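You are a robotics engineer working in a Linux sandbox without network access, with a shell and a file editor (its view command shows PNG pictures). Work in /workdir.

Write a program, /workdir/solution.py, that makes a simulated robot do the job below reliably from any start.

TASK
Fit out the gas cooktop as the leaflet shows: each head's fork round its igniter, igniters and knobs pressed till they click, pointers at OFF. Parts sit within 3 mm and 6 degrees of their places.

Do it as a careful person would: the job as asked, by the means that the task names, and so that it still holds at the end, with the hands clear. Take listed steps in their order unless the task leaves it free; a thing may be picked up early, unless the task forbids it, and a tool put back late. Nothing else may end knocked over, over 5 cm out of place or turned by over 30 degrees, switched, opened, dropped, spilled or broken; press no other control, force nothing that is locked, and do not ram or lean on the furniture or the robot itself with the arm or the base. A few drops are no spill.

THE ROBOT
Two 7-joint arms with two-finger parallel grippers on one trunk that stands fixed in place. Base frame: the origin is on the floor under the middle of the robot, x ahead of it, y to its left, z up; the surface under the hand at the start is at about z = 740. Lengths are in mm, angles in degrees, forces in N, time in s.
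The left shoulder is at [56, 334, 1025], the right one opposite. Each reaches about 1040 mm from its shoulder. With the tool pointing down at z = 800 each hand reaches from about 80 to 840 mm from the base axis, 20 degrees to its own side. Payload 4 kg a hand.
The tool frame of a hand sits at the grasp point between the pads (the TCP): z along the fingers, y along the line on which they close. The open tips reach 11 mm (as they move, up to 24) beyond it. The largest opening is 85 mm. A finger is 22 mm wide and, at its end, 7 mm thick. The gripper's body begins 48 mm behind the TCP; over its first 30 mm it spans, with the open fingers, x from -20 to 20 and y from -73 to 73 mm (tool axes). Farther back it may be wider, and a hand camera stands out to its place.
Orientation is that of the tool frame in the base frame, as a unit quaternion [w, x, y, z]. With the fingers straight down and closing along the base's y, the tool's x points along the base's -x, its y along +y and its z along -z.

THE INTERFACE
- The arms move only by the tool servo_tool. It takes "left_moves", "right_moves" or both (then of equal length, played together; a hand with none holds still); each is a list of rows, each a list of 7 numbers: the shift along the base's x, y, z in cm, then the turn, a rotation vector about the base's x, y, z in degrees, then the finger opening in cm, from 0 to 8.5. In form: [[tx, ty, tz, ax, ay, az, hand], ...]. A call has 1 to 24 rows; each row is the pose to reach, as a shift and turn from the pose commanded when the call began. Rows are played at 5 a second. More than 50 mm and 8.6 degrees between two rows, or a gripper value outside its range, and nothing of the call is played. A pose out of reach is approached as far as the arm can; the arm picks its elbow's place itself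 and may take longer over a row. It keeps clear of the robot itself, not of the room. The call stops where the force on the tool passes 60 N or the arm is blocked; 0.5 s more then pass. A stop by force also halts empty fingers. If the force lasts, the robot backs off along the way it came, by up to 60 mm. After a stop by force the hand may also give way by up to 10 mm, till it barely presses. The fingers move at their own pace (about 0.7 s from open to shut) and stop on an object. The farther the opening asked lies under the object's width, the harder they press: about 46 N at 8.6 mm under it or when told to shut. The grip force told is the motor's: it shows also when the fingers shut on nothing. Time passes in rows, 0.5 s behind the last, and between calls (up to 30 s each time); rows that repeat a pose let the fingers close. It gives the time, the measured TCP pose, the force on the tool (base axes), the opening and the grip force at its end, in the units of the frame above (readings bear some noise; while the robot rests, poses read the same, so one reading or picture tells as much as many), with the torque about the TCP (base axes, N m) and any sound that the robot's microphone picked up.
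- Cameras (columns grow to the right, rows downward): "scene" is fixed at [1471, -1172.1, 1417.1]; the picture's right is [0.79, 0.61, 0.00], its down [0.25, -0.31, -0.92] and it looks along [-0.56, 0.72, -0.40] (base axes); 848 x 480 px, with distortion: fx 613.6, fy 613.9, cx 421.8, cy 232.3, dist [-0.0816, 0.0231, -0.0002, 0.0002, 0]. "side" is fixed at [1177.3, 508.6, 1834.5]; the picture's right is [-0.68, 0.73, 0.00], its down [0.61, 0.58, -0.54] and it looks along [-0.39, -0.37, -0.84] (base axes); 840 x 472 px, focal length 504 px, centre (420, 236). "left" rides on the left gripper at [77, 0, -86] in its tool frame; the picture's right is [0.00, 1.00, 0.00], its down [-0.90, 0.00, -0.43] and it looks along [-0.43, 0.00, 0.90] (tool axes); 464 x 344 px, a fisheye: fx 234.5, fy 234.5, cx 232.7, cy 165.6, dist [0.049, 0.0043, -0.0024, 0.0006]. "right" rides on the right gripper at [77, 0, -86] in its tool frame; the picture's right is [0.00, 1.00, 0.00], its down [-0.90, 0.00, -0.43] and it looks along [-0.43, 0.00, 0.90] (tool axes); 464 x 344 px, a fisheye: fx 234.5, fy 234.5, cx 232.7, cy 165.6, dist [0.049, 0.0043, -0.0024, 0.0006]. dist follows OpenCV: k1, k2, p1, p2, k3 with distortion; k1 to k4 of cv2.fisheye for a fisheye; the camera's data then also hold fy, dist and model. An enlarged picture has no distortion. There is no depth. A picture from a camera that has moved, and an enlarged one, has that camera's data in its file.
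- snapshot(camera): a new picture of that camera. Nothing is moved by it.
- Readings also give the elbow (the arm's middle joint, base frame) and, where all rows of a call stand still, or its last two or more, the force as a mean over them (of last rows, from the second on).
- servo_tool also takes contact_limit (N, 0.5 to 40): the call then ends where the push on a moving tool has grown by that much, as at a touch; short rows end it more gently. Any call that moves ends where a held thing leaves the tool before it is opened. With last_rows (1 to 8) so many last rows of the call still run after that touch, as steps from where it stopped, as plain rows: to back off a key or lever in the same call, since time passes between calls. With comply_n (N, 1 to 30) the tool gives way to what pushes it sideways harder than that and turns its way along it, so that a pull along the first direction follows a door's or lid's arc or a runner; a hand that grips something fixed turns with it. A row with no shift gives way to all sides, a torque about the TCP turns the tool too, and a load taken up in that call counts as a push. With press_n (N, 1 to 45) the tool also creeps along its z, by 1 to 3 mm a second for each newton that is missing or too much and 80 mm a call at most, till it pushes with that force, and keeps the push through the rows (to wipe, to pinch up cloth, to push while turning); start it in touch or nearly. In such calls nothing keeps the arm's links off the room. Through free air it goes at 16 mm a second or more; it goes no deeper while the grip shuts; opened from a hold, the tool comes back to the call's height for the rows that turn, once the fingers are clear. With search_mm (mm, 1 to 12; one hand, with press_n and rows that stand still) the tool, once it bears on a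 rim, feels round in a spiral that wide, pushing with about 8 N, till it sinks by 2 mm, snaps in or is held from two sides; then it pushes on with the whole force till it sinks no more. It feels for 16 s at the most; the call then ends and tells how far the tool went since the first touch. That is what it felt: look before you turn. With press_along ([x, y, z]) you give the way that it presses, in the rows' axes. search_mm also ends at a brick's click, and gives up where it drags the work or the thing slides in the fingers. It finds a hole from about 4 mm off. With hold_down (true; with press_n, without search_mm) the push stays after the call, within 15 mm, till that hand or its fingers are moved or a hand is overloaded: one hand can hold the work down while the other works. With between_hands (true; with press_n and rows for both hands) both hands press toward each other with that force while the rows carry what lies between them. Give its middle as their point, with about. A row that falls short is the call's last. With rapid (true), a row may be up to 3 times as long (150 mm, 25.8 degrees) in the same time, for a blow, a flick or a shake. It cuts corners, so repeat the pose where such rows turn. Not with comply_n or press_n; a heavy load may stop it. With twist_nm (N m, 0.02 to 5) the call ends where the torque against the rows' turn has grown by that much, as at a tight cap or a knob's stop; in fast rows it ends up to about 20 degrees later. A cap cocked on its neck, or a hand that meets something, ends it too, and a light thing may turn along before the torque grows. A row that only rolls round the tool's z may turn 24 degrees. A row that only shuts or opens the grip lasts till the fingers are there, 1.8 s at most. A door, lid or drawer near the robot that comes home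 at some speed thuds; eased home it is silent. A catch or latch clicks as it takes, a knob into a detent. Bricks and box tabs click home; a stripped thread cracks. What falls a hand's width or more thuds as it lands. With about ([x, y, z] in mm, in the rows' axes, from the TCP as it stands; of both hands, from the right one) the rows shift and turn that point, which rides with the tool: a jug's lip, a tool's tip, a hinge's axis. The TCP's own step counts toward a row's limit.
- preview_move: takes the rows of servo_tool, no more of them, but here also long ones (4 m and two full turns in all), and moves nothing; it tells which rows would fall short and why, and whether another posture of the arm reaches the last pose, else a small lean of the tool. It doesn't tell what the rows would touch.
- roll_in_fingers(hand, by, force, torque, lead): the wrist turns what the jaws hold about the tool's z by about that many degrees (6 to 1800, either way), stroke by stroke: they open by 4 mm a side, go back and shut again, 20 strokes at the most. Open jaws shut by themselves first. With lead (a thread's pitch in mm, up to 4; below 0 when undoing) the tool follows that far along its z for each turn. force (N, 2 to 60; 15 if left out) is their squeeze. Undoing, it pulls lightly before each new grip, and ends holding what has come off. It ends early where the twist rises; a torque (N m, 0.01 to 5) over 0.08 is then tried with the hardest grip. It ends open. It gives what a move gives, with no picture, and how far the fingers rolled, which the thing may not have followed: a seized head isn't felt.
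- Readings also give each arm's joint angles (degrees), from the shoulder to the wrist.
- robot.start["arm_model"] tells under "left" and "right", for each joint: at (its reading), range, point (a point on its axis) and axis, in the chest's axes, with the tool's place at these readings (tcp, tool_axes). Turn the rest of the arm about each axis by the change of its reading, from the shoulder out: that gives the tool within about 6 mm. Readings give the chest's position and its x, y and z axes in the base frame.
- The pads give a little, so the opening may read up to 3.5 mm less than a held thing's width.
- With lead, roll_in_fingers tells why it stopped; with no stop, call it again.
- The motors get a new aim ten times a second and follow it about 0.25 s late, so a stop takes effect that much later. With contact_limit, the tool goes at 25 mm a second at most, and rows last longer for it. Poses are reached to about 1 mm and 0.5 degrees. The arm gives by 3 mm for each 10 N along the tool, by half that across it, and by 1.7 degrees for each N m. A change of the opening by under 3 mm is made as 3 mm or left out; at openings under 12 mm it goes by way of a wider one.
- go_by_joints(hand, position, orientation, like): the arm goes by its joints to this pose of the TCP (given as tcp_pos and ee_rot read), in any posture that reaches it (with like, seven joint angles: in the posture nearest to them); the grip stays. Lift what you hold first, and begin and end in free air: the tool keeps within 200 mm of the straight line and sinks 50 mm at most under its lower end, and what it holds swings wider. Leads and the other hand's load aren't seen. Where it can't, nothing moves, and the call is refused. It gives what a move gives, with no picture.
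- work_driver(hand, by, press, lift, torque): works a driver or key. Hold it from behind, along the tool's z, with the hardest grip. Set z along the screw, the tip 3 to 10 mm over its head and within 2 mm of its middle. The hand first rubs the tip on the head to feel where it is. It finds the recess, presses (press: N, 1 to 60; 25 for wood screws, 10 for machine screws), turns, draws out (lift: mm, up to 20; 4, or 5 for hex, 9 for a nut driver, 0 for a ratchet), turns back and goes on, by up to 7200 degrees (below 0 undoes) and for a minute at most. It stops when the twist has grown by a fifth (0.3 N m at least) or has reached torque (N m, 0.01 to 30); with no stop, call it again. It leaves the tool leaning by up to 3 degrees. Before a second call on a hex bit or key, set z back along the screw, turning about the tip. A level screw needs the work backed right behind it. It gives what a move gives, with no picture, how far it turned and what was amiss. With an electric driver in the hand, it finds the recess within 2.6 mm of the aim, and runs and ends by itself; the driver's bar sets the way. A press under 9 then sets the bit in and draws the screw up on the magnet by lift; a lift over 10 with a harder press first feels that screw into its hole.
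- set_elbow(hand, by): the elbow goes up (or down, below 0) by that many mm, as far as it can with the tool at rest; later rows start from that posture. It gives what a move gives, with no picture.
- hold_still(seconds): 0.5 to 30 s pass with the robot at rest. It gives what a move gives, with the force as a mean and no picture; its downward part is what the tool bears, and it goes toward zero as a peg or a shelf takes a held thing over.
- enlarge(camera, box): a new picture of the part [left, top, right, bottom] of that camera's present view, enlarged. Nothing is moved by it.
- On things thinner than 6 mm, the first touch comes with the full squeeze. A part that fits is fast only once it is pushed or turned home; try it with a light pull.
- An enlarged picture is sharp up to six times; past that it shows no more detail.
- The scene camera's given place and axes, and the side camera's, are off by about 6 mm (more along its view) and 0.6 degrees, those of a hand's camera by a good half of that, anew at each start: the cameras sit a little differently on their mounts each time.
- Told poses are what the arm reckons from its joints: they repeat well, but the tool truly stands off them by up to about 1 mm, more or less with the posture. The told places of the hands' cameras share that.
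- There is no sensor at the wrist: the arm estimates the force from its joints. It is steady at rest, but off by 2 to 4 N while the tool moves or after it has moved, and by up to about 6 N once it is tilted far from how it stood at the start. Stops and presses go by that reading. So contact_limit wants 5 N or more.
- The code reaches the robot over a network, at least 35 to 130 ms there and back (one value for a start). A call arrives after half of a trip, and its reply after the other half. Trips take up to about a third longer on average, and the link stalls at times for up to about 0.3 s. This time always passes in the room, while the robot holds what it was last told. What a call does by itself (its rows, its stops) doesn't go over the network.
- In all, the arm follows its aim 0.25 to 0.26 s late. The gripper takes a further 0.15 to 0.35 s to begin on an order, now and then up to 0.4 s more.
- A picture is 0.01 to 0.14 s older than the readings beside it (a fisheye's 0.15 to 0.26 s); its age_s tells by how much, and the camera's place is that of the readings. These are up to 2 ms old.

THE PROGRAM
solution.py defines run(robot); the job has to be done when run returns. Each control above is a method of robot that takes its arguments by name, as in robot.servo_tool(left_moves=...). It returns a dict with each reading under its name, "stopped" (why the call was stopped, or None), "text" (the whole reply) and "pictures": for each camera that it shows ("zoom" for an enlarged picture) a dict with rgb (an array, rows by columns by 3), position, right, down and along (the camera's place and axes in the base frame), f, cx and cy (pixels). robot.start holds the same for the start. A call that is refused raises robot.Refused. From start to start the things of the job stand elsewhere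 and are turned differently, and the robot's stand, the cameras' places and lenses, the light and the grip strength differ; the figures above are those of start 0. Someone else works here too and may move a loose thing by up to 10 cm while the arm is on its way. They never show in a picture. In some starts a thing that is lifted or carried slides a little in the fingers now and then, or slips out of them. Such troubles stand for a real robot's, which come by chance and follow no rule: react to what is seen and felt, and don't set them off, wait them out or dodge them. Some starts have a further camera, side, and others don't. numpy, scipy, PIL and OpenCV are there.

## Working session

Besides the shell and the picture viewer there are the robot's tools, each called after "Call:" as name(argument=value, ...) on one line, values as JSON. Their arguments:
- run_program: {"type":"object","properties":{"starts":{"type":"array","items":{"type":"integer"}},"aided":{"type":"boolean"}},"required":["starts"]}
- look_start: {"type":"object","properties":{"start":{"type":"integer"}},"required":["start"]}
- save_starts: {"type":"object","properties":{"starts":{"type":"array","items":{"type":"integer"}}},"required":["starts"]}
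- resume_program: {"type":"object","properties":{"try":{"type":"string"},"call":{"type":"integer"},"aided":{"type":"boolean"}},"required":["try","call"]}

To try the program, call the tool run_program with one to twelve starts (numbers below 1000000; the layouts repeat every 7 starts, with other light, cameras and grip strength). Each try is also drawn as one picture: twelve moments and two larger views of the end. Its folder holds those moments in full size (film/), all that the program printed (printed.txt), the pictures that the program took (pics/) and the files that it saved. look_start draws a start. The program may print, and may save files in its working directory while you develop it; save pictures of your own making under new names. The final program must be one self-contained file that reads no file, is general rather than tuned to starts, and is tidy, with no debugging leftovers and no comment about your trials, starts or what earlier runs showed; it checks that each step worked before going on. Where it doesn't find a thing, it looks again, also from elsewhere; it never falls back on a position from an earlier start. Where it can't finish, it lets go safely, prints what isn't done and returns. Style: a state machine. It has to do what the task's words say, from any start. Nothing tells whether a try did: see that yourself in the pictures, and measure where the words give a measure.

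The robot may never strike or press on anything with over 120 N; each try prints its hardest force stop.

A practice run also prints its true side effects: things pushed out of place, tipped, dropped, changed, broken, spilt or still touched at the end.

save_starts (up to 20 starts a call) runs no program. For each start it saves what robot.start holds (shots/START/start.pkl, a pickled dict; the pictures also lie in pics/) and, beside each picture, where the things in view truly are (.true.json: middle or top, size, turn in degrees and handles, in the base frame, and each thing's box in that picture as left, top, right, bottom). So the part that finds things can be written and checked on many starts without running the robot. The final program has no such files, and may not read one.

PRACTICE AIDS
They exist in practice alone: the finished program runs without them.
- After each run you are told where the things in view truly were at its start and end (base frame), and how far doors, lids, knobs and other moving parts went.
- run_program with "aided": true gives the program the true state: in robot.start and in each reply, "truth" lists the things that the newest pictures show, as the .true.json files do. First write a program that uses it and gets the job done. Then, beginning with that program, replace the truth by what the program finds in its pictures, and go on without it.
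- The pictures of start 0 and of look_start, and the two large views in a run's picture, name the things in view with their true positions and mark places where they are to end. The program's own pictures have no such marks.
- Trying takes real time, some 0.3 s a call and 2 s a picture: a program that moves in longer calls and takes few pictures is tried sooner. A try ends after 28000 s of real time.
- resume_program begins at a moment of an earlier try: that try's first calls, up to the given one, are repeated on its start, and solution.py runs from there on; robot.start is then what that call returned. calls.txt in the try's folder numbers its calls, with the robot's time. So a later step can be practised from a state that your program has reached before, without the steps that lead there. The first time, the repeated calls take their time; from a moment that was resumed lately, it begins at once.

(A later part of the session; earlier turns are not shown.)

```bash
cd /workdir && wc -l src/* && cat build.sh dropbuild.sh && cat src/1_geometry* src/2_shapes*
```

```text
  253 src/1_geometry.py
  239 src/2_shapes.py
  321 src/3_vision.py
  196 src/4_arms.py
  236 src/5_planner.py
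  560 src/6_job.py
 1805 total
#!/bin/bash
cd /workdir; cat src/[1-9]*.py > solution.py; if [ "$1" != final ]; then cat hook.py >> solution.py; fi; python3 -m py_compile solution.py && wc -l solution.py
#!/bin/bash
cd /workdir; cat src/[1-9]*.py hook.py exp/drop.py > solution.py; python3 -m py_compile solution.py && wc -l solution.py
import functools
import heapq
import itertools

import cv2
import numpy as np
from scipy import fft
from scipy.optimize import linear_sum_assignment
from scipy.spatial.transform import Rotation


# ---------------------------------------------------------------- frames (mm, degrees)

def frame(position=(0, 0, 0), turn=(0, 0, 0)):
    """4x4 pose from a position and a rotation vector."""
    pose = np.eye(4)
    pose[:3, :3] = Rotation.from_rotvec(np.array(turn, float), degrees=True).as_matrix()
    pose[:3, 3] = position
    return pose


def level(x, y, z, yaw=0.0):
    return frame((x, y, z), (0, 0, yaw))


def inverse(pose):
    return np.linalg.inv(pose)


def apply(pose, points):
    """Points moved by a pose, or by each of a stack of poses."""
    turned = np.asarray(points, float) @ np.swapaxes(pose[..., :3, :3], -1, -2)
    return turned + (pose[:3, 3] if pose.ndim == 2 else pose[:, None, :3, 3])


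def shifted(pose, shift):
    return frame(shift) @ pose


def raised(pose, height):
    return shifted(pose, (0, 0, height))


def turn_between(start, end):
    return Rotation.from_matrix(end[:3, :3] @ start[:3, :3].T).as_rotvec(degrees=True)


def blend(start, end, part):
    pose = frame(turn=turn_between(start, end) * part) @ start
    pose[:3, 3] = start[:3, 3] + (end[:3, 3] - start[:3, 3]) * part
    return pose


def yaw_of(pose):
    return np.degrees(np.arctan2(pose[1, 0] - pose[0, 1], pose[0, 0] + pose[1, 1]))


def lean_of(pose):
    return np.degrees(np.arccos(np.clip(pose[2, 2], -1, 1)))


def wrap(angle, period=360.0):
    return (angle + period / 2) % period - period / 2


def upright(pose):
    return level(*pose[:3, 3], yaw_of(pose))


def apart(a, b):
    """Horizontal distance between two poses."""
    return np.linalg.norm(a[:2, 3] - b[:2, 3])


def alike(a, b, distance, angle):
    return np.linalg.norm((a - b)[:3, 3]) < distance and np.linalg.norm(turn_between(a, b)) < angle


def tool_pose(position, heading, tilt):
    """Fingers down with the camera toward `heading`, the tips leaning that way by `tilt`."""
    return level(*position, heading) @ frame(turn=(0, -tilt, 0)) @ frame(turn=(180, 0, 0))


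def heading_of(tool):
    return np.degrees(np.arctan2(tool[..., 0, 1], -tool[..., 1, 1]))


def tilt_of(tool):
    return np.degrees(np.arctan2(tool[..., 2, 0], -tool[..., 2, 2]))


def eased(tools, part=1.0):
    """Tool poses with their tilt brought back into the usual range, or so much of the way."""
    change = (np.clip(tilt_of(tools), 0, 35) - tilt_of(tools)) * part
    tools = tools.copy()
    tools[..., :3, :3] @= Rotation.from_rotvec(np.multiply.outer(change, [0, 1, 0]), degrees=True).as_matrix()
    return tools


def unit(v):
    return v / np.maximum(np.linalg.norm(v, axis=-1, keepdims=True), 1e-9)


# ---------------------------------------------------------------- shapes

class Shape:
    """A body in its own frame: solids that block the view and the hand, and the edges that show."""

    def __init__(self, name, **facts):
        self.name = name
        self.rings = np.zeros((0, 6))      # x, y, inner radius, outer radius, bottom, top
        self.boxes = np.zeros((0, 6))      # low corner, high corner
        self.edges = np.zeros((0, 10))     # point, direction, side it shows from, seen from all round
        self.flanks = []                   # round walls: radius and height at the lower and the upper end
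        self.__dict__.update(facts)

    def ring(self, inner, outer, bottom, top, at=(0, 0)):
        self.rings = np.vstack([self.rings, [*at, inner, outer, bottom, top]])

    def box(self, a, b):
        self.boxes = np.vstack([self.boxes, [*np.minimum(a, b), *np.maximum(a, b)]])

    def add_edges(self, points, directions, facing, outline):
        columns = [np.broadcast_to(c, (len(points), 3)) for c in (points, directions, facing)]
        self.edges = np.vstack([self.edges, np.hstack(columns + [np.full((len(points), 1), outline)])])

    def rim(self, radius, z, at=(0, 0), side=0, outline=False):
        """A level circle; side +1 or -1 if it shows only from outside or only from inside."""
        angles = np.linspace(0, 2 * np.pi, int(np.clip(radius * 2.5, 20, 72)), endpoint=False) + 0.07
        out = np.c_[np.cos(angles), np.sin(angles), 0 * angles]
        self.add_edges(out * radius + [*at, z], np.cross([0, 0, 1], out), out * side, outline)

    def line(self, a, b, step=3.0, facing=(0, 0, 0), outline=False):
        a, b = np.array(a, float), np.array(b, float)
        count = max(2, round(np.linalg.norm(b - a) / step))
        parts = (np.arange(count)[:, None] + 0.5) / count
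        self.add_edges(a + (b - a) * parts, unit(b - a), np.array(facing, float), outline)

    def fourfold(self):
        """Repeat the boxes and edges in all four quarters."""
        boxes, edges = self.boxes, self.edges
        for yaw in (90, 180, 270):
            quarter = level(0, 0, 0, yaw)
            for box in boxes:
                self.box(*apply(quarter, box.reshape(2, 3)))
            turned = apply(quarter, edges[:, :9].reshape(-1, 3)).reshape(-1, 9)
            self.edges = np.vstack([self.edges, np.c_[turned, edges[:, 9]]])

    def seen_from(self, eye):
        """The edges that show from a point; from the side or from below, also those of the flanks."""
        shown, distance = Shape(self.name, edges=self.edges), np.hypot(*eye[:2])
        for r0, z0, r1, z1 in self.flanks if eye[2] < distance else []:
            shown.rim(r0, z0)
            for side in (-1, 1) if distance > r0 else ():
                angle = np.arctan2(eye[1], eye[0]) + side * np.arccos(r0 / distance)
                out = np.array([np.cos(angle), np.sin(angle)])
                shown.line([*out * r0, z0 + 0.5], [*out * r1, z1 - 0.5], step=1)
        edges = shown.edges[((eye - shown.edges[:, :3]) * shown.edges[:, 6:9]).sum(1) >= 0]
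        return edges[~self.hides(edges[:, :3], eye, -0.6)]

    def hides(self, points, eye, grow):
        """Which points lie behind the solids (grown by `grow`), as seen from `eye`."""
        rays = eye - points
        rays[np.abs(rays) < 1e-6] = 1e-6
        hidden = np.zeros(len(points), bool)
        if len(self.boxes):
            a = (self.boxes[:, None, :3] - grow - points) / rays
            b = (self.boxes[:, None, 3:] + grow - points) / rays
            enter, leave = np.minimum(a, b).max(2), np.maximum(a, b).min(2)
            hidden |= (np.maximum(enter, 0) < np.minimum(leave, 1)).any(0)
        if len(self.rings):
            x, y, inner, outer, bottom, top = self.rings.T[:, :, None]
            a, b = (bottom - grow - points[:, 2]) / rays[:, 2], (top + grow - points[:, 2]) / rays[:, 2]
            enter, leave = np.maximum(np.minimum(a, b), 0), np.minimum(np.maximum(a, b), 1)
            x, y = points[:, 0] - x, points[:, 1] - y
            nearest = np.clip(-(x * rays[:, 0] + y * rays[:, 1]) / (rays[:, :2] ** 2).sum(1), enter, leave)
            radii = [np.hypot(x + t * rays[:, 0], y + t * rays[:, 1]) for t in (nearest, enter, leave)]
            solid = (radii[0] < outer + grow) & ((inner == 0) | (np.maximum(*radii[1:]) > inner - grow))
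            hidden |= ((enter < leave) & solid).any(0)
        return hidden

    def gap(self, points):
        """How far points are beside the solids that reach up to them; negative inside or under one."""
        gap = np.full(len(points), np.inf)
        for box in self.boxes:
            beside = np.maximum(box[:2] - points[:, :2], points[:, :2] - box[3:5]).max(1)
            gap = np.minimum(gap, np.where(points[:, 2] < box[5], beside, np.inf))
        for x, y, inner, outer, _, top in self.rings:
            radius = np.hypot(points[:, 0] - x, points[:, 1] - y)
            beside = np.maximum(radius - outer, inner - radius) if inner else radius - outer
            gap = np.minimum(gap, np.where(points[:, 2] < top, beside, np.inf))
        return gap

    def cloud(self, step):
        """Points over the solids; boxes larger than a finger's pad get them more thinly."""
        points = []
        for box in self.boxes:
            size = box[3:] - box[:3]
            counts = np.ceil(size / max(step, np.sort(size)[1] / 4)).astype(int)
            cells = np.array(list(np.ndindex(*counts + 1)))
            points.append(box[:3] + cells[((cells == 0) | (cells == counts)).any(1)] / counts * size)
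        for x, y, _, radius, bottom, _ in self.rings:
            angles = np.arange(0, 2 * np.pi, step / max(radius, step))
            points.append(np.c_[x + radius * np.cos(angles), y + radius * np.sin(angles), bottom + 0 * angles])
        return np.vstack(points)

    def middle(self, pose):
        return apply(pose, (0, 0, self.height / 2))

    def bounds(self):
        reach = self.rings[:, 3:4]
        low = np.vstack([self.boxes[:, :3], np.c_[self.rings[:, :2] - reach, self.rings[:, 4]]])
        high = np.vstack([self.boxes[:, 3:], np.c_[self.rings[:, :2] + reach, self.rings[:, 5]]])
        return low.min(0), high.max(0)


class Thing:
    """A shape at a pose in the base frame."""

    def __init__(self, shape, pose):
        self.shape, self.pose = shape, pose

    def hides(self, points, eye, grow):
        back = inverse(self.pose)
        return self.shape.hides(apply(back, points), apply(back, eye), grow)

    def gap(self, points):
        """Like Shape.gap, for points that are near; only in rough steps if the thing is tipped over."""
        gap = np.full(len(points), np.inf)
        low, high = self.shape.bounds
        corners = apply(self.pose, list(itertools.product(*zip(low, high))))
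        (x0, y0, _), (x1, y1, top) = corners.min(0) - 20, corners.max(0) + [20, 20, 2]
        x, y, z = points.T
        near = (z < top) & (x > x0) & (x < x1) & (y > y0) & (y < y1)
        if lean_of(self.pose) < 20:
            gap[near] = self.shape.gap(apply(inverse(self.pose), points[near]))
            return gap
        for grow, value in ((9, 7), (5, 3), (1.3, 0)):
            near[near] = self.hides(points[near], points[near] + [0, 0, 500], grow)
            gap[near] = value
        return gap


def clearance(clouds, things):
    """For each of a stack of point clouds, the least gap to any of the things."""
    points = clouds.reshape(-1, 3)
    gap = np.full(len(points), np.inf)
    for thing in things:
        np.minimum(gap, thing.gap(points), out=gap)
    return gap.reshape(clouds.shape[:2]).min(1)


# Parts have their origin in the middle of their underside; +y is the fork's or the pointer's side.
# symmetry: the turn after which a part is the same again (5 for round ones); size: its radius;
# probe: radius and height of a spot that has its colour; width: what the jaws close on;
# low: how near to its underside the finger tips go; grips: (x, heading) of the places to take it by;
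# turns: in how many steps round its axis these repeat; bands: heights at which to take it when it has fallen;
# leans: how it may lean when it is let go, and still come to stand.

PLATE = 46.0
BURNERS = {'large': (-105, 75, 31), 'medium': (105, 110, 26), 'small': (105, -90, 21)}   # x, y, radius
PLAY = 9.0          # how much wider than a part the jaws open
SPINDLES = [(-171, -160), (-109, -160), (-47, -160)]


class Part(Shape):
    symmetry, grips, turns, bands, leans = 5, [(0, 0)], 72, [], (0, 30, 55, 72)

    def hull(self):
        """Points on which it may rest, whichever way up."""
        return np.vstack([self.cloud(4), self.edges[::2, :3]])


def cooktop_shape():
    """Origin in the middle of the plate's top; +y is its back, where the OFF marks lie."""
    s = Shape('cooktop')
    s.box((-220, -220, -4), (220, 220, 0))
    s.box(*BODY.bounds)
    for x, y, r in BURNERS.values():
        s.ring(0, r + 3, 0, 8, (x, y))
        s.ring(0, 8, 8, 13.7, (x, y))
        s.rim(r + 29.9, 0, (x, y), outline=True)
        s.rim(r + 2, 8, (x, y))
        s.rim(6.5, 13.7, (x, y))
        s.rim(3.2, 13.7, (x, y))
        socket = (x, y + r + 12)
        s.ring(4.5, 7.5, 0, 8.5, socket)
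        for radius, z in ((4.3, 8.2), (5.6, 9.5), (7.5, 8.7)):
            s.rim(radius, z, socket)
        for dx, dy in itertools.product((-85.5, 85.5), repeat=2):
            cup = (x + dx, y + dy)
            s.ring(8, 10.5, 0, 4, cup)
            for radius, z, side in ((10.3, 0, 1), (10.4, 3.3, -1), (6.1, 0, -1), (6.2, 1.9, 1)):
                s.rim(radius, z, cup, side)
    for spindle in SPINDLES:
        s.ring(0, 3, 0, 17.5, spindle)
        s.rim(2, 18, spindle)
        s.rim(3, 17, spindle)
        s.rim(3, 0, spindle, side=1)
    return s


def igniter_shape():
    s = Part('igniter', colour='light', probe=(3, 28), size=6.1, height=33, width=12.4, low=10,
             bands=[12, 19, 23], leans=[0])
    s.ring(0, 4, 0, 7)
    s.ring(0, 6.1, 7, 27)
    s.ring(0, 1.3, 27, 32.3)
    s.rim(4.7, 28.2)
    s.rim(6.2, 26.7, outline=True)
    s.rim(6.2, 7.3, side=1)
    s.rim(1.2, 32.3)
    s.flanks = [(3.9, 0.3, 4, 7), (6.1, 7.3, 6.1, 26.7), (1.2, 28.2, 1.2, 32.3)]
    return s


def head_shape(size):
    r = BURNERS[size][2]
    s = Part(size + ' head', colour='light', probe=(r - 3, 12), size=r + 17, height=12, width=2 * r, low=1.5,
             symmetry=360, bands=[6, 10.5])
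    s.ring(r - 6, r, 0, 12)
    s.ring(8.9, r - 6, 0, 5.2)
    s.rim(r - 0.5, 12, outline=True)
    s.rim(r - 5, 12, outline=True)
    s.rim(8.9, 5.2, outline=True)
    s.flanks = [(r, 0, r, 12), (8.9, 0, 8.9, 5.2)]
    for side in (-1, 1):
        s.box((side * 8.4, r - 4, 0), (side * 11.4, r + 17, 4.5))
        for x in (9, 10.9):
            s.line((side * x, r + 1, 4.5), (side * x, r + 16, 4.5), step=1.5)
            s.line((side * x, r + 1, 0), (side * x, r + 16, 0), step=1.5, facing=(side * np.sign(x - 10), 0, -1))
    return s


def flame_ring_shape():
    s = Part('flame ring', colour='light', probe=(28, 14), size=31, height=14, width=62, low=5.5, bands=[10])
    s.ring(25, 31, 5, 14)
    s.ring(20, 23.5, 0, 7.5)
    s.rim(30.4, 14, outline=True)
    s.rim(26, 14, outline=True)
    s.rim(19.9, 7.5, outline=True)
    s.rim(23.4, 7.7)
    s.flanks = [(31, 5, 31, 14), (23.5, 0, 23.5, 5)]
    return s


def cap_shape(size):
    r = BURNERS[size][2] + 2
    s = Part(size + ' cap', colour='dark', probe=(r / 2, 13), size=r, height=13, width=2 * r, low=3, bands=[8])
    s.ring(0, r - 9, 0, 5)
    s.ring(0, r - 0.1, 5, 11.5)
    s.ring(0, r - 1.5, 11.5, 13)
    s.rim(r - 1.5, 13)
    s.rim(r - 0.1, 11.4, outline=True)
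    s.rim(r - 0.1, 6.6, side=1)
    s.flanks = [(r - 0.1, 6.6, r - 0.1, 11.4), (r - 9, 0, r - 9, 5)]
    return s


def knob_shape():
    s = Part('knob', colour='light', probe=(10, 25), size=19, height=25, width=35.5, low=2.5, symmetry=360,
             grips=[(0, 22.5)], turns=8, bands=[9, 18], leans=(0, 25))
    s.ring(0, 19, 0, 13.5)
    s.ring(0, 17.5, 13.5, 23.3)
    s.ring(0, 16, 23.3, 25)
    s.rim(16, 25, outline=True)
    for radius, z in ((17.5, 23.4), (17.5, 14), (19, 0)):
        s.rim(radius, z, side=1)
    for x in (-1.4, 1.4):
        s.line((x, 3.5, 25), (x, 15, 25), step=1)
    s.flanks = [(19, 0, 17.5, 14), (17.5, 14, 17.5, 23.4)]
    return s


def grate_shape():
    s = Part('grate', colour='dark', probe=(55, 52), size=128, height=52, width=8, low=39, symmetry=90,
             grips=[(37, 0), (37, 180)], turns=4)
    s.box((26, -4, 41.5), (84, 4, 52))
    s.box((77, -4, 28), (90, 4, 45))
    s.box((81, -90, 22.5), (90, 90, 28.5))
    s.box((81.5, 81.5, 0), (89.5, 89.5, 23))
    for side in (-1, 1):
        s.line((27, side * 4, 52), (81, side * 4, 52), step=4, outline=True)
        s.line((35, side * 4, 41.5), (72, side * 4, 41.5), step=4, facing=(0, side, 0))
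        for sign in (-1, 1):
            x = 85.5 + sign * 4.6
            s.line((x, side * 8, 28.5), (x, side * 78, 28.5), step=6, facing=(-sign, 0, 0), outline=True)
            s.line((x, side * 8, 22.7), (x, side * 78, 22.7), step=6, facing=(sign, 0, 0))
    s.line((26, -3, 52), (26, 3, 52), step=2)
    s.fourfold()
    return s


def wok_ring_shape():
    s = Part('wok ring', colour='dark', probe=(56, 24), size=58, height=24, width=8, low=8.5, symmetry=90,
             grips=[(54, 90), (54, -90)])
    inner = [(51.5, 6), (44, 27.5), (27.5, 44), (6, 51.5)]
    outer = [(57.7, 6.5), (49.3, 30.7), (30.7, 49.3), (6.5, 57.7)]
    for side, corners in ((-1, inner), (1, outer)):
        for a, b in zip(corners, corners[1:]):
            s.line((*a, 0), (*b, 0), facing=(side * (b[1] - a[1]), side * (a[0] - b[0]), 0))
        radius = corners[0][0] + side * 0.5
        s.line((radius, -4.5, 6.3), (radius, 4.5, 6.3), step=1.5, facing=(side, 0, 0))
    s.fourfold()
    s.ring(51, 58, 6.3, 21.3)
    s.ring(54, 58, 21.3, 24)
    s.rim(58, 24, outline=True)
    s.rim(51, 21.3, outline=True)
    s.flanks = [(58, 6.3, 58, 24)]
    return s


def rack_shape():
    s = Shape('rack', colour='light', probe=(9, 14), size=71, height=14, symmetry=180)
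    for side in (-1, 1):
        s.box((-68, side * 4.5, 0), (68, side * 16, 14))
        for near, far in ((4.5, 40.5), (49.5, 68)):
            s.box((side * near, -16, 0), (side * far, 16, 14))
        s.line((-67, side * 16, 14), (67, side * 16, 14), step=6, outline=True)
        s.line((side * 68, -15, 14), (side * 68, 15, 14), step=2, outline=True)
    return s


def leaflet_shape():
    """The sheet on its stand; origin in the middle of its lower edge, from which it leans toward +y."""
    s = Shape('leaflet')
    for z in range(0, 260, 26):
        s.box((-216, z * 0.577 - 8, z), (216, 200, z + 26))
    s.line((-210, -5, 0), (210, -5, 0), step=12, facing=(0, -0.5, -0.87))
    for side in (-1, 1):
        s.line((side * 210, -5, 0), (side * 210, 143.5, 257), step=6, facing=(side, 0, 0))
    return s


def posts_shape():
    """Room beside the shoulders, in the base frame, that the elbows keep out of: the bench has a post there."""
    s = Shape('posts')
    for side in (-1, 1):
        s.ring(0, 85, 0, 2000, (65, side * 545))
    return s


def tip_reach(opening):
    """How far the finger tips stand beyond the TCP."""
    return np.sqrt(57.5 ** 2 - (opening / 2 - 5.7) ** 2) - 33


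def hand_shape(opening):
    """The gripper in its tool frame; its edges are those of the pads' sides that face the camera."""
    s = Shape('hand')
    half, tip = opening / 2, tip_reach(opening)
    for side in (-1, 1):
        s.box((-11, side * half, tip - 37.5), (11, side * (half + 7), tip))
        s.box((-8, side * (half + 7), tip - 45), (8, side * (half + 13), tip - 9))
        s.box((-14, side * (half + 3), tip - 55), (14, side * (half + 26), tip - 43))
        s.box((-20, side * min(half, half / 2 + 6), -80), (20, side * (half + 32), tip - 48))
        for y in (1.46, 6.54):
            s.line((11, side * (half + y), tip - 33), (11, side * (half + y), tip - 5), step=2)
        for x, z in ((9.54, tip - 1.46), (11, tip - 37.5)):
            s.line((x, side * (half + 2), z), (x, side * (half + 5.5), z), step=0.7)
        s.line((-5, side * half, tip), (5, side * half, tip), step=1.5)
        s.line((-11, side * half, tip - 25), (-11, side * half, tip - 6), step=2)
    s.box((-30, -42, -150), (30, 42, -70))
    return s


def hand_cloud(width):
    """Points over the hand, its camera and the wrist: open round `width`, as deep as when shut on it."""
    s = hand_shape(width + PLAY)
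    s.box((30, -35, -135), (102, 35, -72))
    s.box((-48, -48, -350), (48, 48, -150))
    return s.cloud(4.0) + [0, 0, tip_reach(width) - tip_reach(width + PLAY)]


TABLE = Shape('table', boxes=np.array([[-2000.0, -2000, -100, 2000, 2000, 0]]))
BODY = Shape('cooktop body', boxes=np.array([[-200, -200, -PLATE, 200, 200, 0]]))
COOKTOP, RACK, LEAFLET, POSTS = cooktop_shape(), rack_shape(), leaflet_shape(), posts_shape()
IGNITER, FLAME_RING, KNOB = igniter_shape(), flame_ring_shape(), knob_shape()
GRATE, WOK_RING = grate_shape(), wok_ring_shape()
HEADS = {size: head_shape(size) for size in BURNERS}
CAPS = {size: cap_shape(size) for size in BURNERS}


def rivals(shape):
    """The parts that could be mistaken for this one."""
    kinds = [*HEADS.values(), FLAME_RING], CAPS.values()
    return [rival for kind in kinds if shape in kind for rival in kind if rival is not shape]
```

```bash
cd /workdir && cat src/3_vision*
```

```text
# ---------------------------------------------------------------- vision

def sample(image, pixels):
    """Bilinear samples at an array of pixels with two leading axes."""
    pixels = np.asarray(pixels, np.float32)
    return cv2.remap(image, pixels[..., 0], pixels[..., 1], cv2.INTER_LINEAR, borderMode=cv2.BORDER_REPLICATE)


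def edge_field(lab, soft):
    """Edge directions as doubled angles, so that polarity is lost; strong edges all count alike."""
    dx = cv2.Sobel(lab, cv2.CV_32F, 1, 0, scale=1 / 8)
    dy = cv2.Sobel(lab, cv2.CV_32F, 0, 1, scale=1 / 8)
    xx, yy, xy = (dx * dx).sum(2), (dy * dy).sum(2), (dx * dy).sum(2)
    return np.dstack([xx - yy, 2 * xy]) / (xx + yy + soft ** 2)[..., None]


def doubled(normals):
    return np.stack([normals[..., 0] ** 2 - normals[..., 1] ** 2, 2 * normals[..., 0] * normals[..., 1]], -1)


class View:
    """An enlarged picture (a pinhole image), the camera's pose and the hand that stands in its way."""

    def __init__(self, picture, camera, hand):
        self.rgb = np.asarray(picture['rgb'], np.float32) / 255
        self.lab = cv2.GaussianBlur(cv2.cvtColor(self.rgb, cv2.COLOR_RGB2Lab), (0, 0), 1.0)
        self.focal, self.centre = picture['f'], np.array([picture['cx'], picture['cy']]) - 0.5
        self.camera, self.eye, self.hand = camera, camera[:3, 3], hand

    def project(self, points):
        local = (points - self.eye) @ self.camera[:3, :3]
        return local[..., :2] / np.maximum(local[..., 2:], 1e-3) * self.focal + self.centre

    def scale(self, points):
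        """Pixels per mm at these points."""
        return self.focal / np.maximum((points - self.eye) @ self.camera[:3, 2], 1)

    def normals(self, points, directions):
        along = unit(self.project(points + directions * 0.1) - self.project(points))
        return np.stack([-along[..., 1], along[..., 0]], -1)

    def shows(self, points, others=(), margin=1.0):
        pixels = self.project(points)
        seen = ((pixels > 3) & (pixels < np.array(self.rgb.shape[1::-1]) - 4)).all(1)
        for thing in (self.hand, *others):
            if thing is not None and thing.shape is not TABLE and seen.any():
                seen[seen] = ~thing.hides(points[seen], self.eye, margin)
        return seen

    def edges(self, thing, others=()):
        """The edge points of a thing that this view shows, in the thing's frame."""
        edges = thing.shape.seen_from(apply(inverse(thing.pose), self.eye))
        return edges[self.shows(apply(thing.pose, edges[:, :3]), others)]

    def unexplained(self, things):
        """A mask of the picture that is 0 on what these things account for, and 1 elsewhere."""
        mask = np.ones(self.rgb.shape[:2], np.float32)
        for thing in things:
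            edges = self.edges(thing)
            if len(edges):
                ends = np.stack([apply(thing.pose, edges[:, :3] + edges[:, 3:6] * along) for along in (-2.2, 2.2)], 1)
                cv2.polylines(mask, np.int32(self.project(ends).round()), False, 0,
                              int(2 * np.median(self.scale(ends))) + 1)
                if isinstance(thing.shape, Part) and thing.shape.size < 50:
                    outline = cv2.convexHull(np.int32(self.project(apply(thing.pose, thing.shape.hull)).round()))
                    cv2.fillConvexPoly(mask, outline, 0)
        return mask

    @functools.lru_cache(8)
    def field(self, blur):
        return cv2.GaussianBlur(edge_field(self.lab, 1.5), (0, 0), blur)

    def find_edges(self, pixels, normals, window):
        """Offset along each normal to the likeliest edge within `window` pixels, and its strength."""
        reach = int(np.ceil(window.max() * 2)) + 2
        steps = np.arange(-reach, reach + 1) / 2
        line = pixels[:, None] + normals[:, None] * steps[:, None]
        along = normals[:, None, ::-1] * [1, -1]
        profile = sum(sample(self.lab, line + along * k) for k in (-1.5, 0, 1.5)) / 3
        slope = np.linalg.norm(profile[:, 2:] - profile[:, :-2], axis=2)
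        before, peak, after, steps = slope[:, :-2], slope[:, 1:-1], slope[:, 2:], steps[2:-2]
        score = peak / (peak + 2) * np.exp(-(steps / window[:, None]) ** 2)
        score[(peak < before) | (peak < after) | (np.abs(steps) > window[:, None])] = 0
        best = np.arange(len(pixels)), score.argmax(1)
        bend = np.minimum(before[best] - 2 * peak[best] + after[best], -1e-6)
        offset = steps[best[1]] + np.clip((before[best] - after[best]) / bend / 4, -0.25, 0.25)
        return offset, peak[best] * (score[best] > 0)

    def colour(self, thing):
        """Median brightness and saturation on top of a part, or None if that is out of sight."""
        radius, z = thing.shape.probe
        angles = np.radians(np.arange(0, 360, 90 if thing.shape is GRATE else 30))
        points = apply(thing.pose, np.c_[radius * np.cos(angles), radius * np.sin(angles), z + 0 * angles])
        points = points[self.shows(points)]
        if not len(points):
            return None
        rgb = np.median(sample(self.rgb, self.project(points)[None])[0], axis=0)
        return rgb.max(), 1 - rgb.min() / max(rgb.max(), 0.15)


def measure(thing, views, others, window):
    """For each edge point in view: where it is, how a shift moves it across the edge in the picture,
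    how far off the edge was found (mm), the edge's strength and the size of a pixel (mm)."""
    rows = [np.zeros((0, 9))]
    for view in views:
        edges = view.edges(thing, others)
        if len(edges):
            points = apply(thing.pose, edges[:, :3])
            normals = view.normals(points, edges[:, 3:6] @ thing.pose[:3, :3].T)
            pixels, scale = view.project(points), view.scale(points)
            offset, strength = view.find_edges(pixels, normals, np.maximum(window * scale, 2))
            moves = [((view.project(points + axis * 0.1) - pixels) * normals).sum(1) * 10 for axis in np.eye(3)]
            rows.append(np.c_[points, np.transpose(moves / scale), offset / scale, strength, 1 / scale])
    return np.vstack(rows)


def fit(thing, views, sigma, others=(), axes=None, windows=(1.6, 1.0, 0.6)):
    """Pull a thing's edges onto those in the pictures and return the share of them that match.

    sigma: how well its pose is known along and about `axes` (its own place with base axes by default)."""
    axes = frame(thing.pose[:3, 3]) if axes is None else axes
    start, change = inverse(axes) @ thing.pose, np.zeros(6)
    for window in windows:
        rows = measure(thing, views, others, window)
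        if len(rows) < 8:
            return 0.0
        moves, (offset, strength, pixel) = rows[:, 3:6] @ axes[:3, :3], rows[:, 6:].T
        slopes = np.c_[moves, np.radians(np.cross(apply(inverse(axes), rows[:, :3]), moves))]
        noise = np.hypot(0.08, 0.35 * pixel)
        trust = (strength / (strength + 1.5)) ** 2 * min(1, 25 / len(rows)) / noise ** 2
        prior, step = np.asarray(sigma, float) ** -2, np.zeros(6)
        for _ in range(5):
            weight = trust / (1 + ((offset - slopes @ step) / np.maximum(window / 3, noise)) ** 2)
            normal = slopes.T @ (slopes * weight[:, None]) + np.diag(prior)
            step = np.linalg.solve(normal, slopes.T @ (weight * offset) - prior * change)
        change = change + step
        thing.pose = axes @ frame(change[:3], change[3:]) @ start
    return np.mean((strength > 0.8) & (np.abs(offset - slopes @ step) < np.hypot(0.3, 0.8 * pixel)))


def choose(thing, views, poses, blur, others=()):
    """Put the thing at that one of the poses where its edges run best along those in the pictures."""
    poses, score = np.array(poses), 0
    for view in views:
        edges = view.edges(thing, others)
        edges = edges[::1 + len(edges) // 250]
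        if len(edges):
            points = apply(poses, edges[:, :3])
            normals = view.normals(points, edges[:, 3:6] @ np.swapaxes(poses[:, :3, :3], 1, 2))
            width = blur * np.median(view.scale(points[0]))
            field = view.field(round(max(width, 0.5), 1))
            score = score + (sample(field, view.project(points)) * doubled(normals)).sum((1, 2))
    if np.any(score):
        moved = ((poses - thing.pose)[:, :3, 3] ** 2).sum(1)
        thing.pose = poses[np.argmax(score * (1 - 0.1 * np.sqrt(moved / max(moved.max(), 1))))]


def choose_sheet(thing, views, poses, others):
    """Put a sheet at that one of the poses where its edges best part white paper from the brown table."""
    poses, edges, score = np.array(poses), thing.shape.edges, 0
    for view in views:
        brown = np.clip(4 - 5 * view.rgb.min(2) / np.maximum(view.rgb.max(2), 0.1), 0, 1)
        inside, outside = (apply(poses, edges[:, :3] + edges[:, 6:9] * out) for out in (-5, 5))
        seen = view.shows(outside.reshape(-1, 3), others, 4).reshape(len(poses), -1)
        score = score + (seen * (sample(brown, view.project(outside)) - sample(brown, view.project(inside)))).sum(1)
    thing.pose = poses[np.argmax(score)]


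def spread(reach, step):
    return np.arange(-round(reach / step), round(reach / step) + 1) * step


def around(pose, reach, step, turn=0, turn_step=1):
    """Poses on a level grid about a pose."""
    turned = [pose @ level(0, 0, 0, yaw) for yaw in spread(turn, turn_step)]
    shifts = np.zeros((len(spread(reach, step)) ** 2, 1, 4, 4))
    shifts[:, 0, :2, 3] = list(itertools.product(spread(reach, step), repeat=2))
    return (np.array(turned) + shifts).reshape(-1, 4, 4)


class Plan:
    """The edges that some views show of a level rectangle, looked at from straight above,
    less those of the known things."""

    def __init__(self, views, low, high, step, known=()):
        self.views, self.masks, self.step, self.layers = views, [view.unexplained(known) for view in views], step, {}
        self.grid = np.dstack(np.meshgrid(np.arange(low[0], high[0], step), np.arange(low[1], high[1], step)))

    def layer(self, z):
        if z not in self.layers:
            points = np.dstack([self.grid, np.full(self.grid.shape[:2], z)])
            field, total = 0, 1e-12
            for view, mask in zip(self.views, self.masks):
                coarse = points[::4, ::4]
                seen = view.shows(coarse.reshape(-1, 3)).reshape(coarse.shape[:2]).astype(np.float32)
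                seen = cv2.resize(seen, points.shape[1::-1]) > 0.99
                weight = seen * unit(view.eye - points)[..., 2] ** 8
                shrink = self.step * np.median(view.scale(coarse))
                lab = cv2.GaussianBlur(view.lab, (0, 0), shrink / 2) if shrink > 2 else view.lab
                pixels = view.project(points)
                field = field + edge_field(sample(lab, pixels), 2.5) * (weight * sample(mask, pixels))[..., None]
                total = total + weight
            self.layers[z] = (field / total[..., None]).astype(np.float32)
        return self.layers[z]

    def matches(self, shape, z, yaws, count):
        """The best `count` places for a shape that stands at height z, as (score, pose)."""
        edges = shape.edges[shape.edges[:, 9] > 0]
        half = int(np.hypot(*edges[:, :2].T).max() / self.step) + 2
        scores = []
        for yaw in yaws:
            turn, score = level(0, 0, 0, yaw), 0
            for height in np.unique(edges[:, 2]):
                rows = edges[edges[:, 2] == height]
                cells = np.round(apply(turn, rows[:, :3])[:, :2] / self.step).astype(int) + half
                kernel = np.zeros((2 * half + 1, 2 * half + 1, 2), np.float32)
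                np.add.at(kernel, (cells[:, 1], cells[:, 0]), -doubled(apply(turn, rows[:, 3:6])))
                layer = self.layer(round(z + height))
                for k in range(2):
                    score = score + cv2.filter2D(layer[..., k], -1, kernel[..., k], borderType=cv2.BORDER_CONSTANT)
            scores.append(score / len(edges))
        best, which, found = np.max(scores, 0), np.argmax(scores, 0), []
        for _ in range(count):
            row, column = np.unravel_index(best.argmax(), best.shape)
            found.append((best[row, column], level(*self.grid[row, column], z, yaws[which[row, column]])))
            cv2.circle(best, (int(column), int(row)), max(half // 2, 6), -1, -1)
        return found



def attitudes(shape):
    """The ways a part may lie, as poses with its middle at the origin."""
    step, most, spins = (7, 28, np.arange(0, 90, 3)) if shape is GRATE else (10, 180, [0])
    return [level(0, 0, 0, toward) @ frame(turn=(0, lean, 0)) @ level(0, 0, -shape.height / 2, spin - toward)
            for lean in np.arange(0, most + 1, step) for spin in spins
            for toward in np.linspace(0, 360, max(round(360 * np.sin(np.radians(lean)) / step), 1), endpoint=False)]


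def likelihood(pose):
    """Parts seldom turn right over, and from below they look much like a part of their top."""
    return 1 - 0.2 * np.clip(lean_of(pose) / 45 - 2, 0, 1)


def find_anyhow(shape, views, centre, reach, heights, step, known):
    """Scores and poses, the best first, of a part in any attitude with its middle within `reach` of centre (x, y).

    The edges that it would show in each attitude are slid over plans of the views at each of the heights."""
    count, spectra = fft.next_fast_len(int(2 * (reach + shape.size + 8) / step)), []
    for view in views:
        plan = Plan([view], centre - count * step / 2, centre + (count - 1) * step / 2, step, known)
        spectra.append(fft.fft2([cv2.GaussianBlur(plan.layer(z), (0, 0), 0.8) @ np.complex64([1, 1j])
                                 for z in heights]))
    inside, found = np.abs(plan.grid - centre).max(2) <= reach, []
    for attitude in attitudes(shape):
        total, length = 0, 0
        for view, spectrum in zip(views, spectra):
            eye = view.eye - [*centre, np.mean(heights)]
            edges = shape.seen_from(apply(inverse(attitude), eye))
            ends = [apply(attitude, edges[:, :3] + edges[:, 3:6] * along) for along in (0, 0.1)]
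            points, ahead = [eye[:2] + (end - eye)[:, :2] * eye[2] / (eye[2] - end[:, 2:]) for end in ends]
            cells, kernel = np.round(points / step).astype(int), np.zeros((count, count), np.complex64)
            kernel[cells[:, 1], cells[:, 0]] = -doubled(unit(ahead - points)) @ [1, 1j]
            total, length = total + spectrum * fft.fft2(kernel).conj(), length + np.count_nonzero(kernel)
        for score, z in zip(fft.ifft2(total).real * inside / np.sqrt(length), heights):
            cell = np.unravel_index(score.argmax(), score.shape)
            found.append((score[cell] * likelihood(attitude), shifted(attitude, (*plan.grid[cell], z))))
    return sorted(found, key=lambda item: -item[0])[:600]


def could_rest(thing, others, slack):
    """Whether a part is within `slack` of resting on the other things, and not inside them."""
    points = apply(thing.pose, thing.shape.hull)
    lifted = points + [0, 0, slack]
    return (not any(other.hides(lifted, lifted + 0.01, -slack / 2).any() for other in others)
            and any(other.hides(points, points - [0, 0, slack], 2).any() for other in others))


def best_few(shape, found, others, count, distance, angle):
    """The first of the scored poses in which a part could rest, and that differ by some distance or angle."""
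    few = []
    for score, pose in found:
        if len(few) < count and all(
                np.linalg.norm((shape.middle(pose) - shape.middle(other)) * [1, 1, 0.4]) > distance
                or pose[:3, 2] @ other[:3, 2] < np.cos(np.radians(angle)) for _, other in few):
            few += [(score, pose)] if could_rest(Thing(shape, pose), others, 8) else []
    return few


def matching(thing, views, others):
    """For each edge point in view, whether the pictures have an edge there, and the level direction across it."""
    rows = measure(thing, views, others, 0.8)
    offset, strength, pixel = rows[:, 6:].T
    return (strength > 0.8) & (np.abs(offset) < np.hypot(0.3, 0.8 * pixel)), unit(rows[:, 3:5])


def agreement(thing, views, others):
    """How well and how plentifully the pictures bear out a thing's edges."""
    matches, _ = matching(thing, views, others)
    return matches.sum() ** 4 / max(len(matches), 1) ** 3 * likelihood(thing.pose)


def convincing(thing, views, others):
    """Whether enough of a thing's edges show, in every direction and not just along some straight line."""
    matches, across = matching(thing, views, others)
    weights = (across @ np.transpose([level(0, 0, 0, yaw)[:2, 0] for yaw in range(0, 180, 15)])) ** 4
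    return matches.sum() > 90 and matches.mean() > 0.6 and (matches @ weights > 0.4 * weights.sum(0)).all()


def settle(thing, views, others):
    """Fit a part in all six ways from a rough pose with any spin."""
    def refit(*windows):
        fit(thing, views, (3, 3, 5, 7, 7, 7), others, frame(thing.shape.middle(thing.pose)), windows)

    refit(2.5, 1.6, 1.0)
    if thing.shape.symmetry > 5 and thing.shape is not GRATE:
        spun = [Thing(thing.shape, thing.pose @ level(0, 0, 0, spin)) for spin in range(0, thing.shape.symmetry, 30)]
        for trial in spun:
            choose(trial, views, around(trial.pose, 0, 1, 16, 2), 0.5, others)
        thing.pose = max(spun, key=lambda trial: (could_rest(trial, others, 4), agreement(trial, views, others))).pose
    refit(1.4, 0.9, 0.6)
    return thing
```

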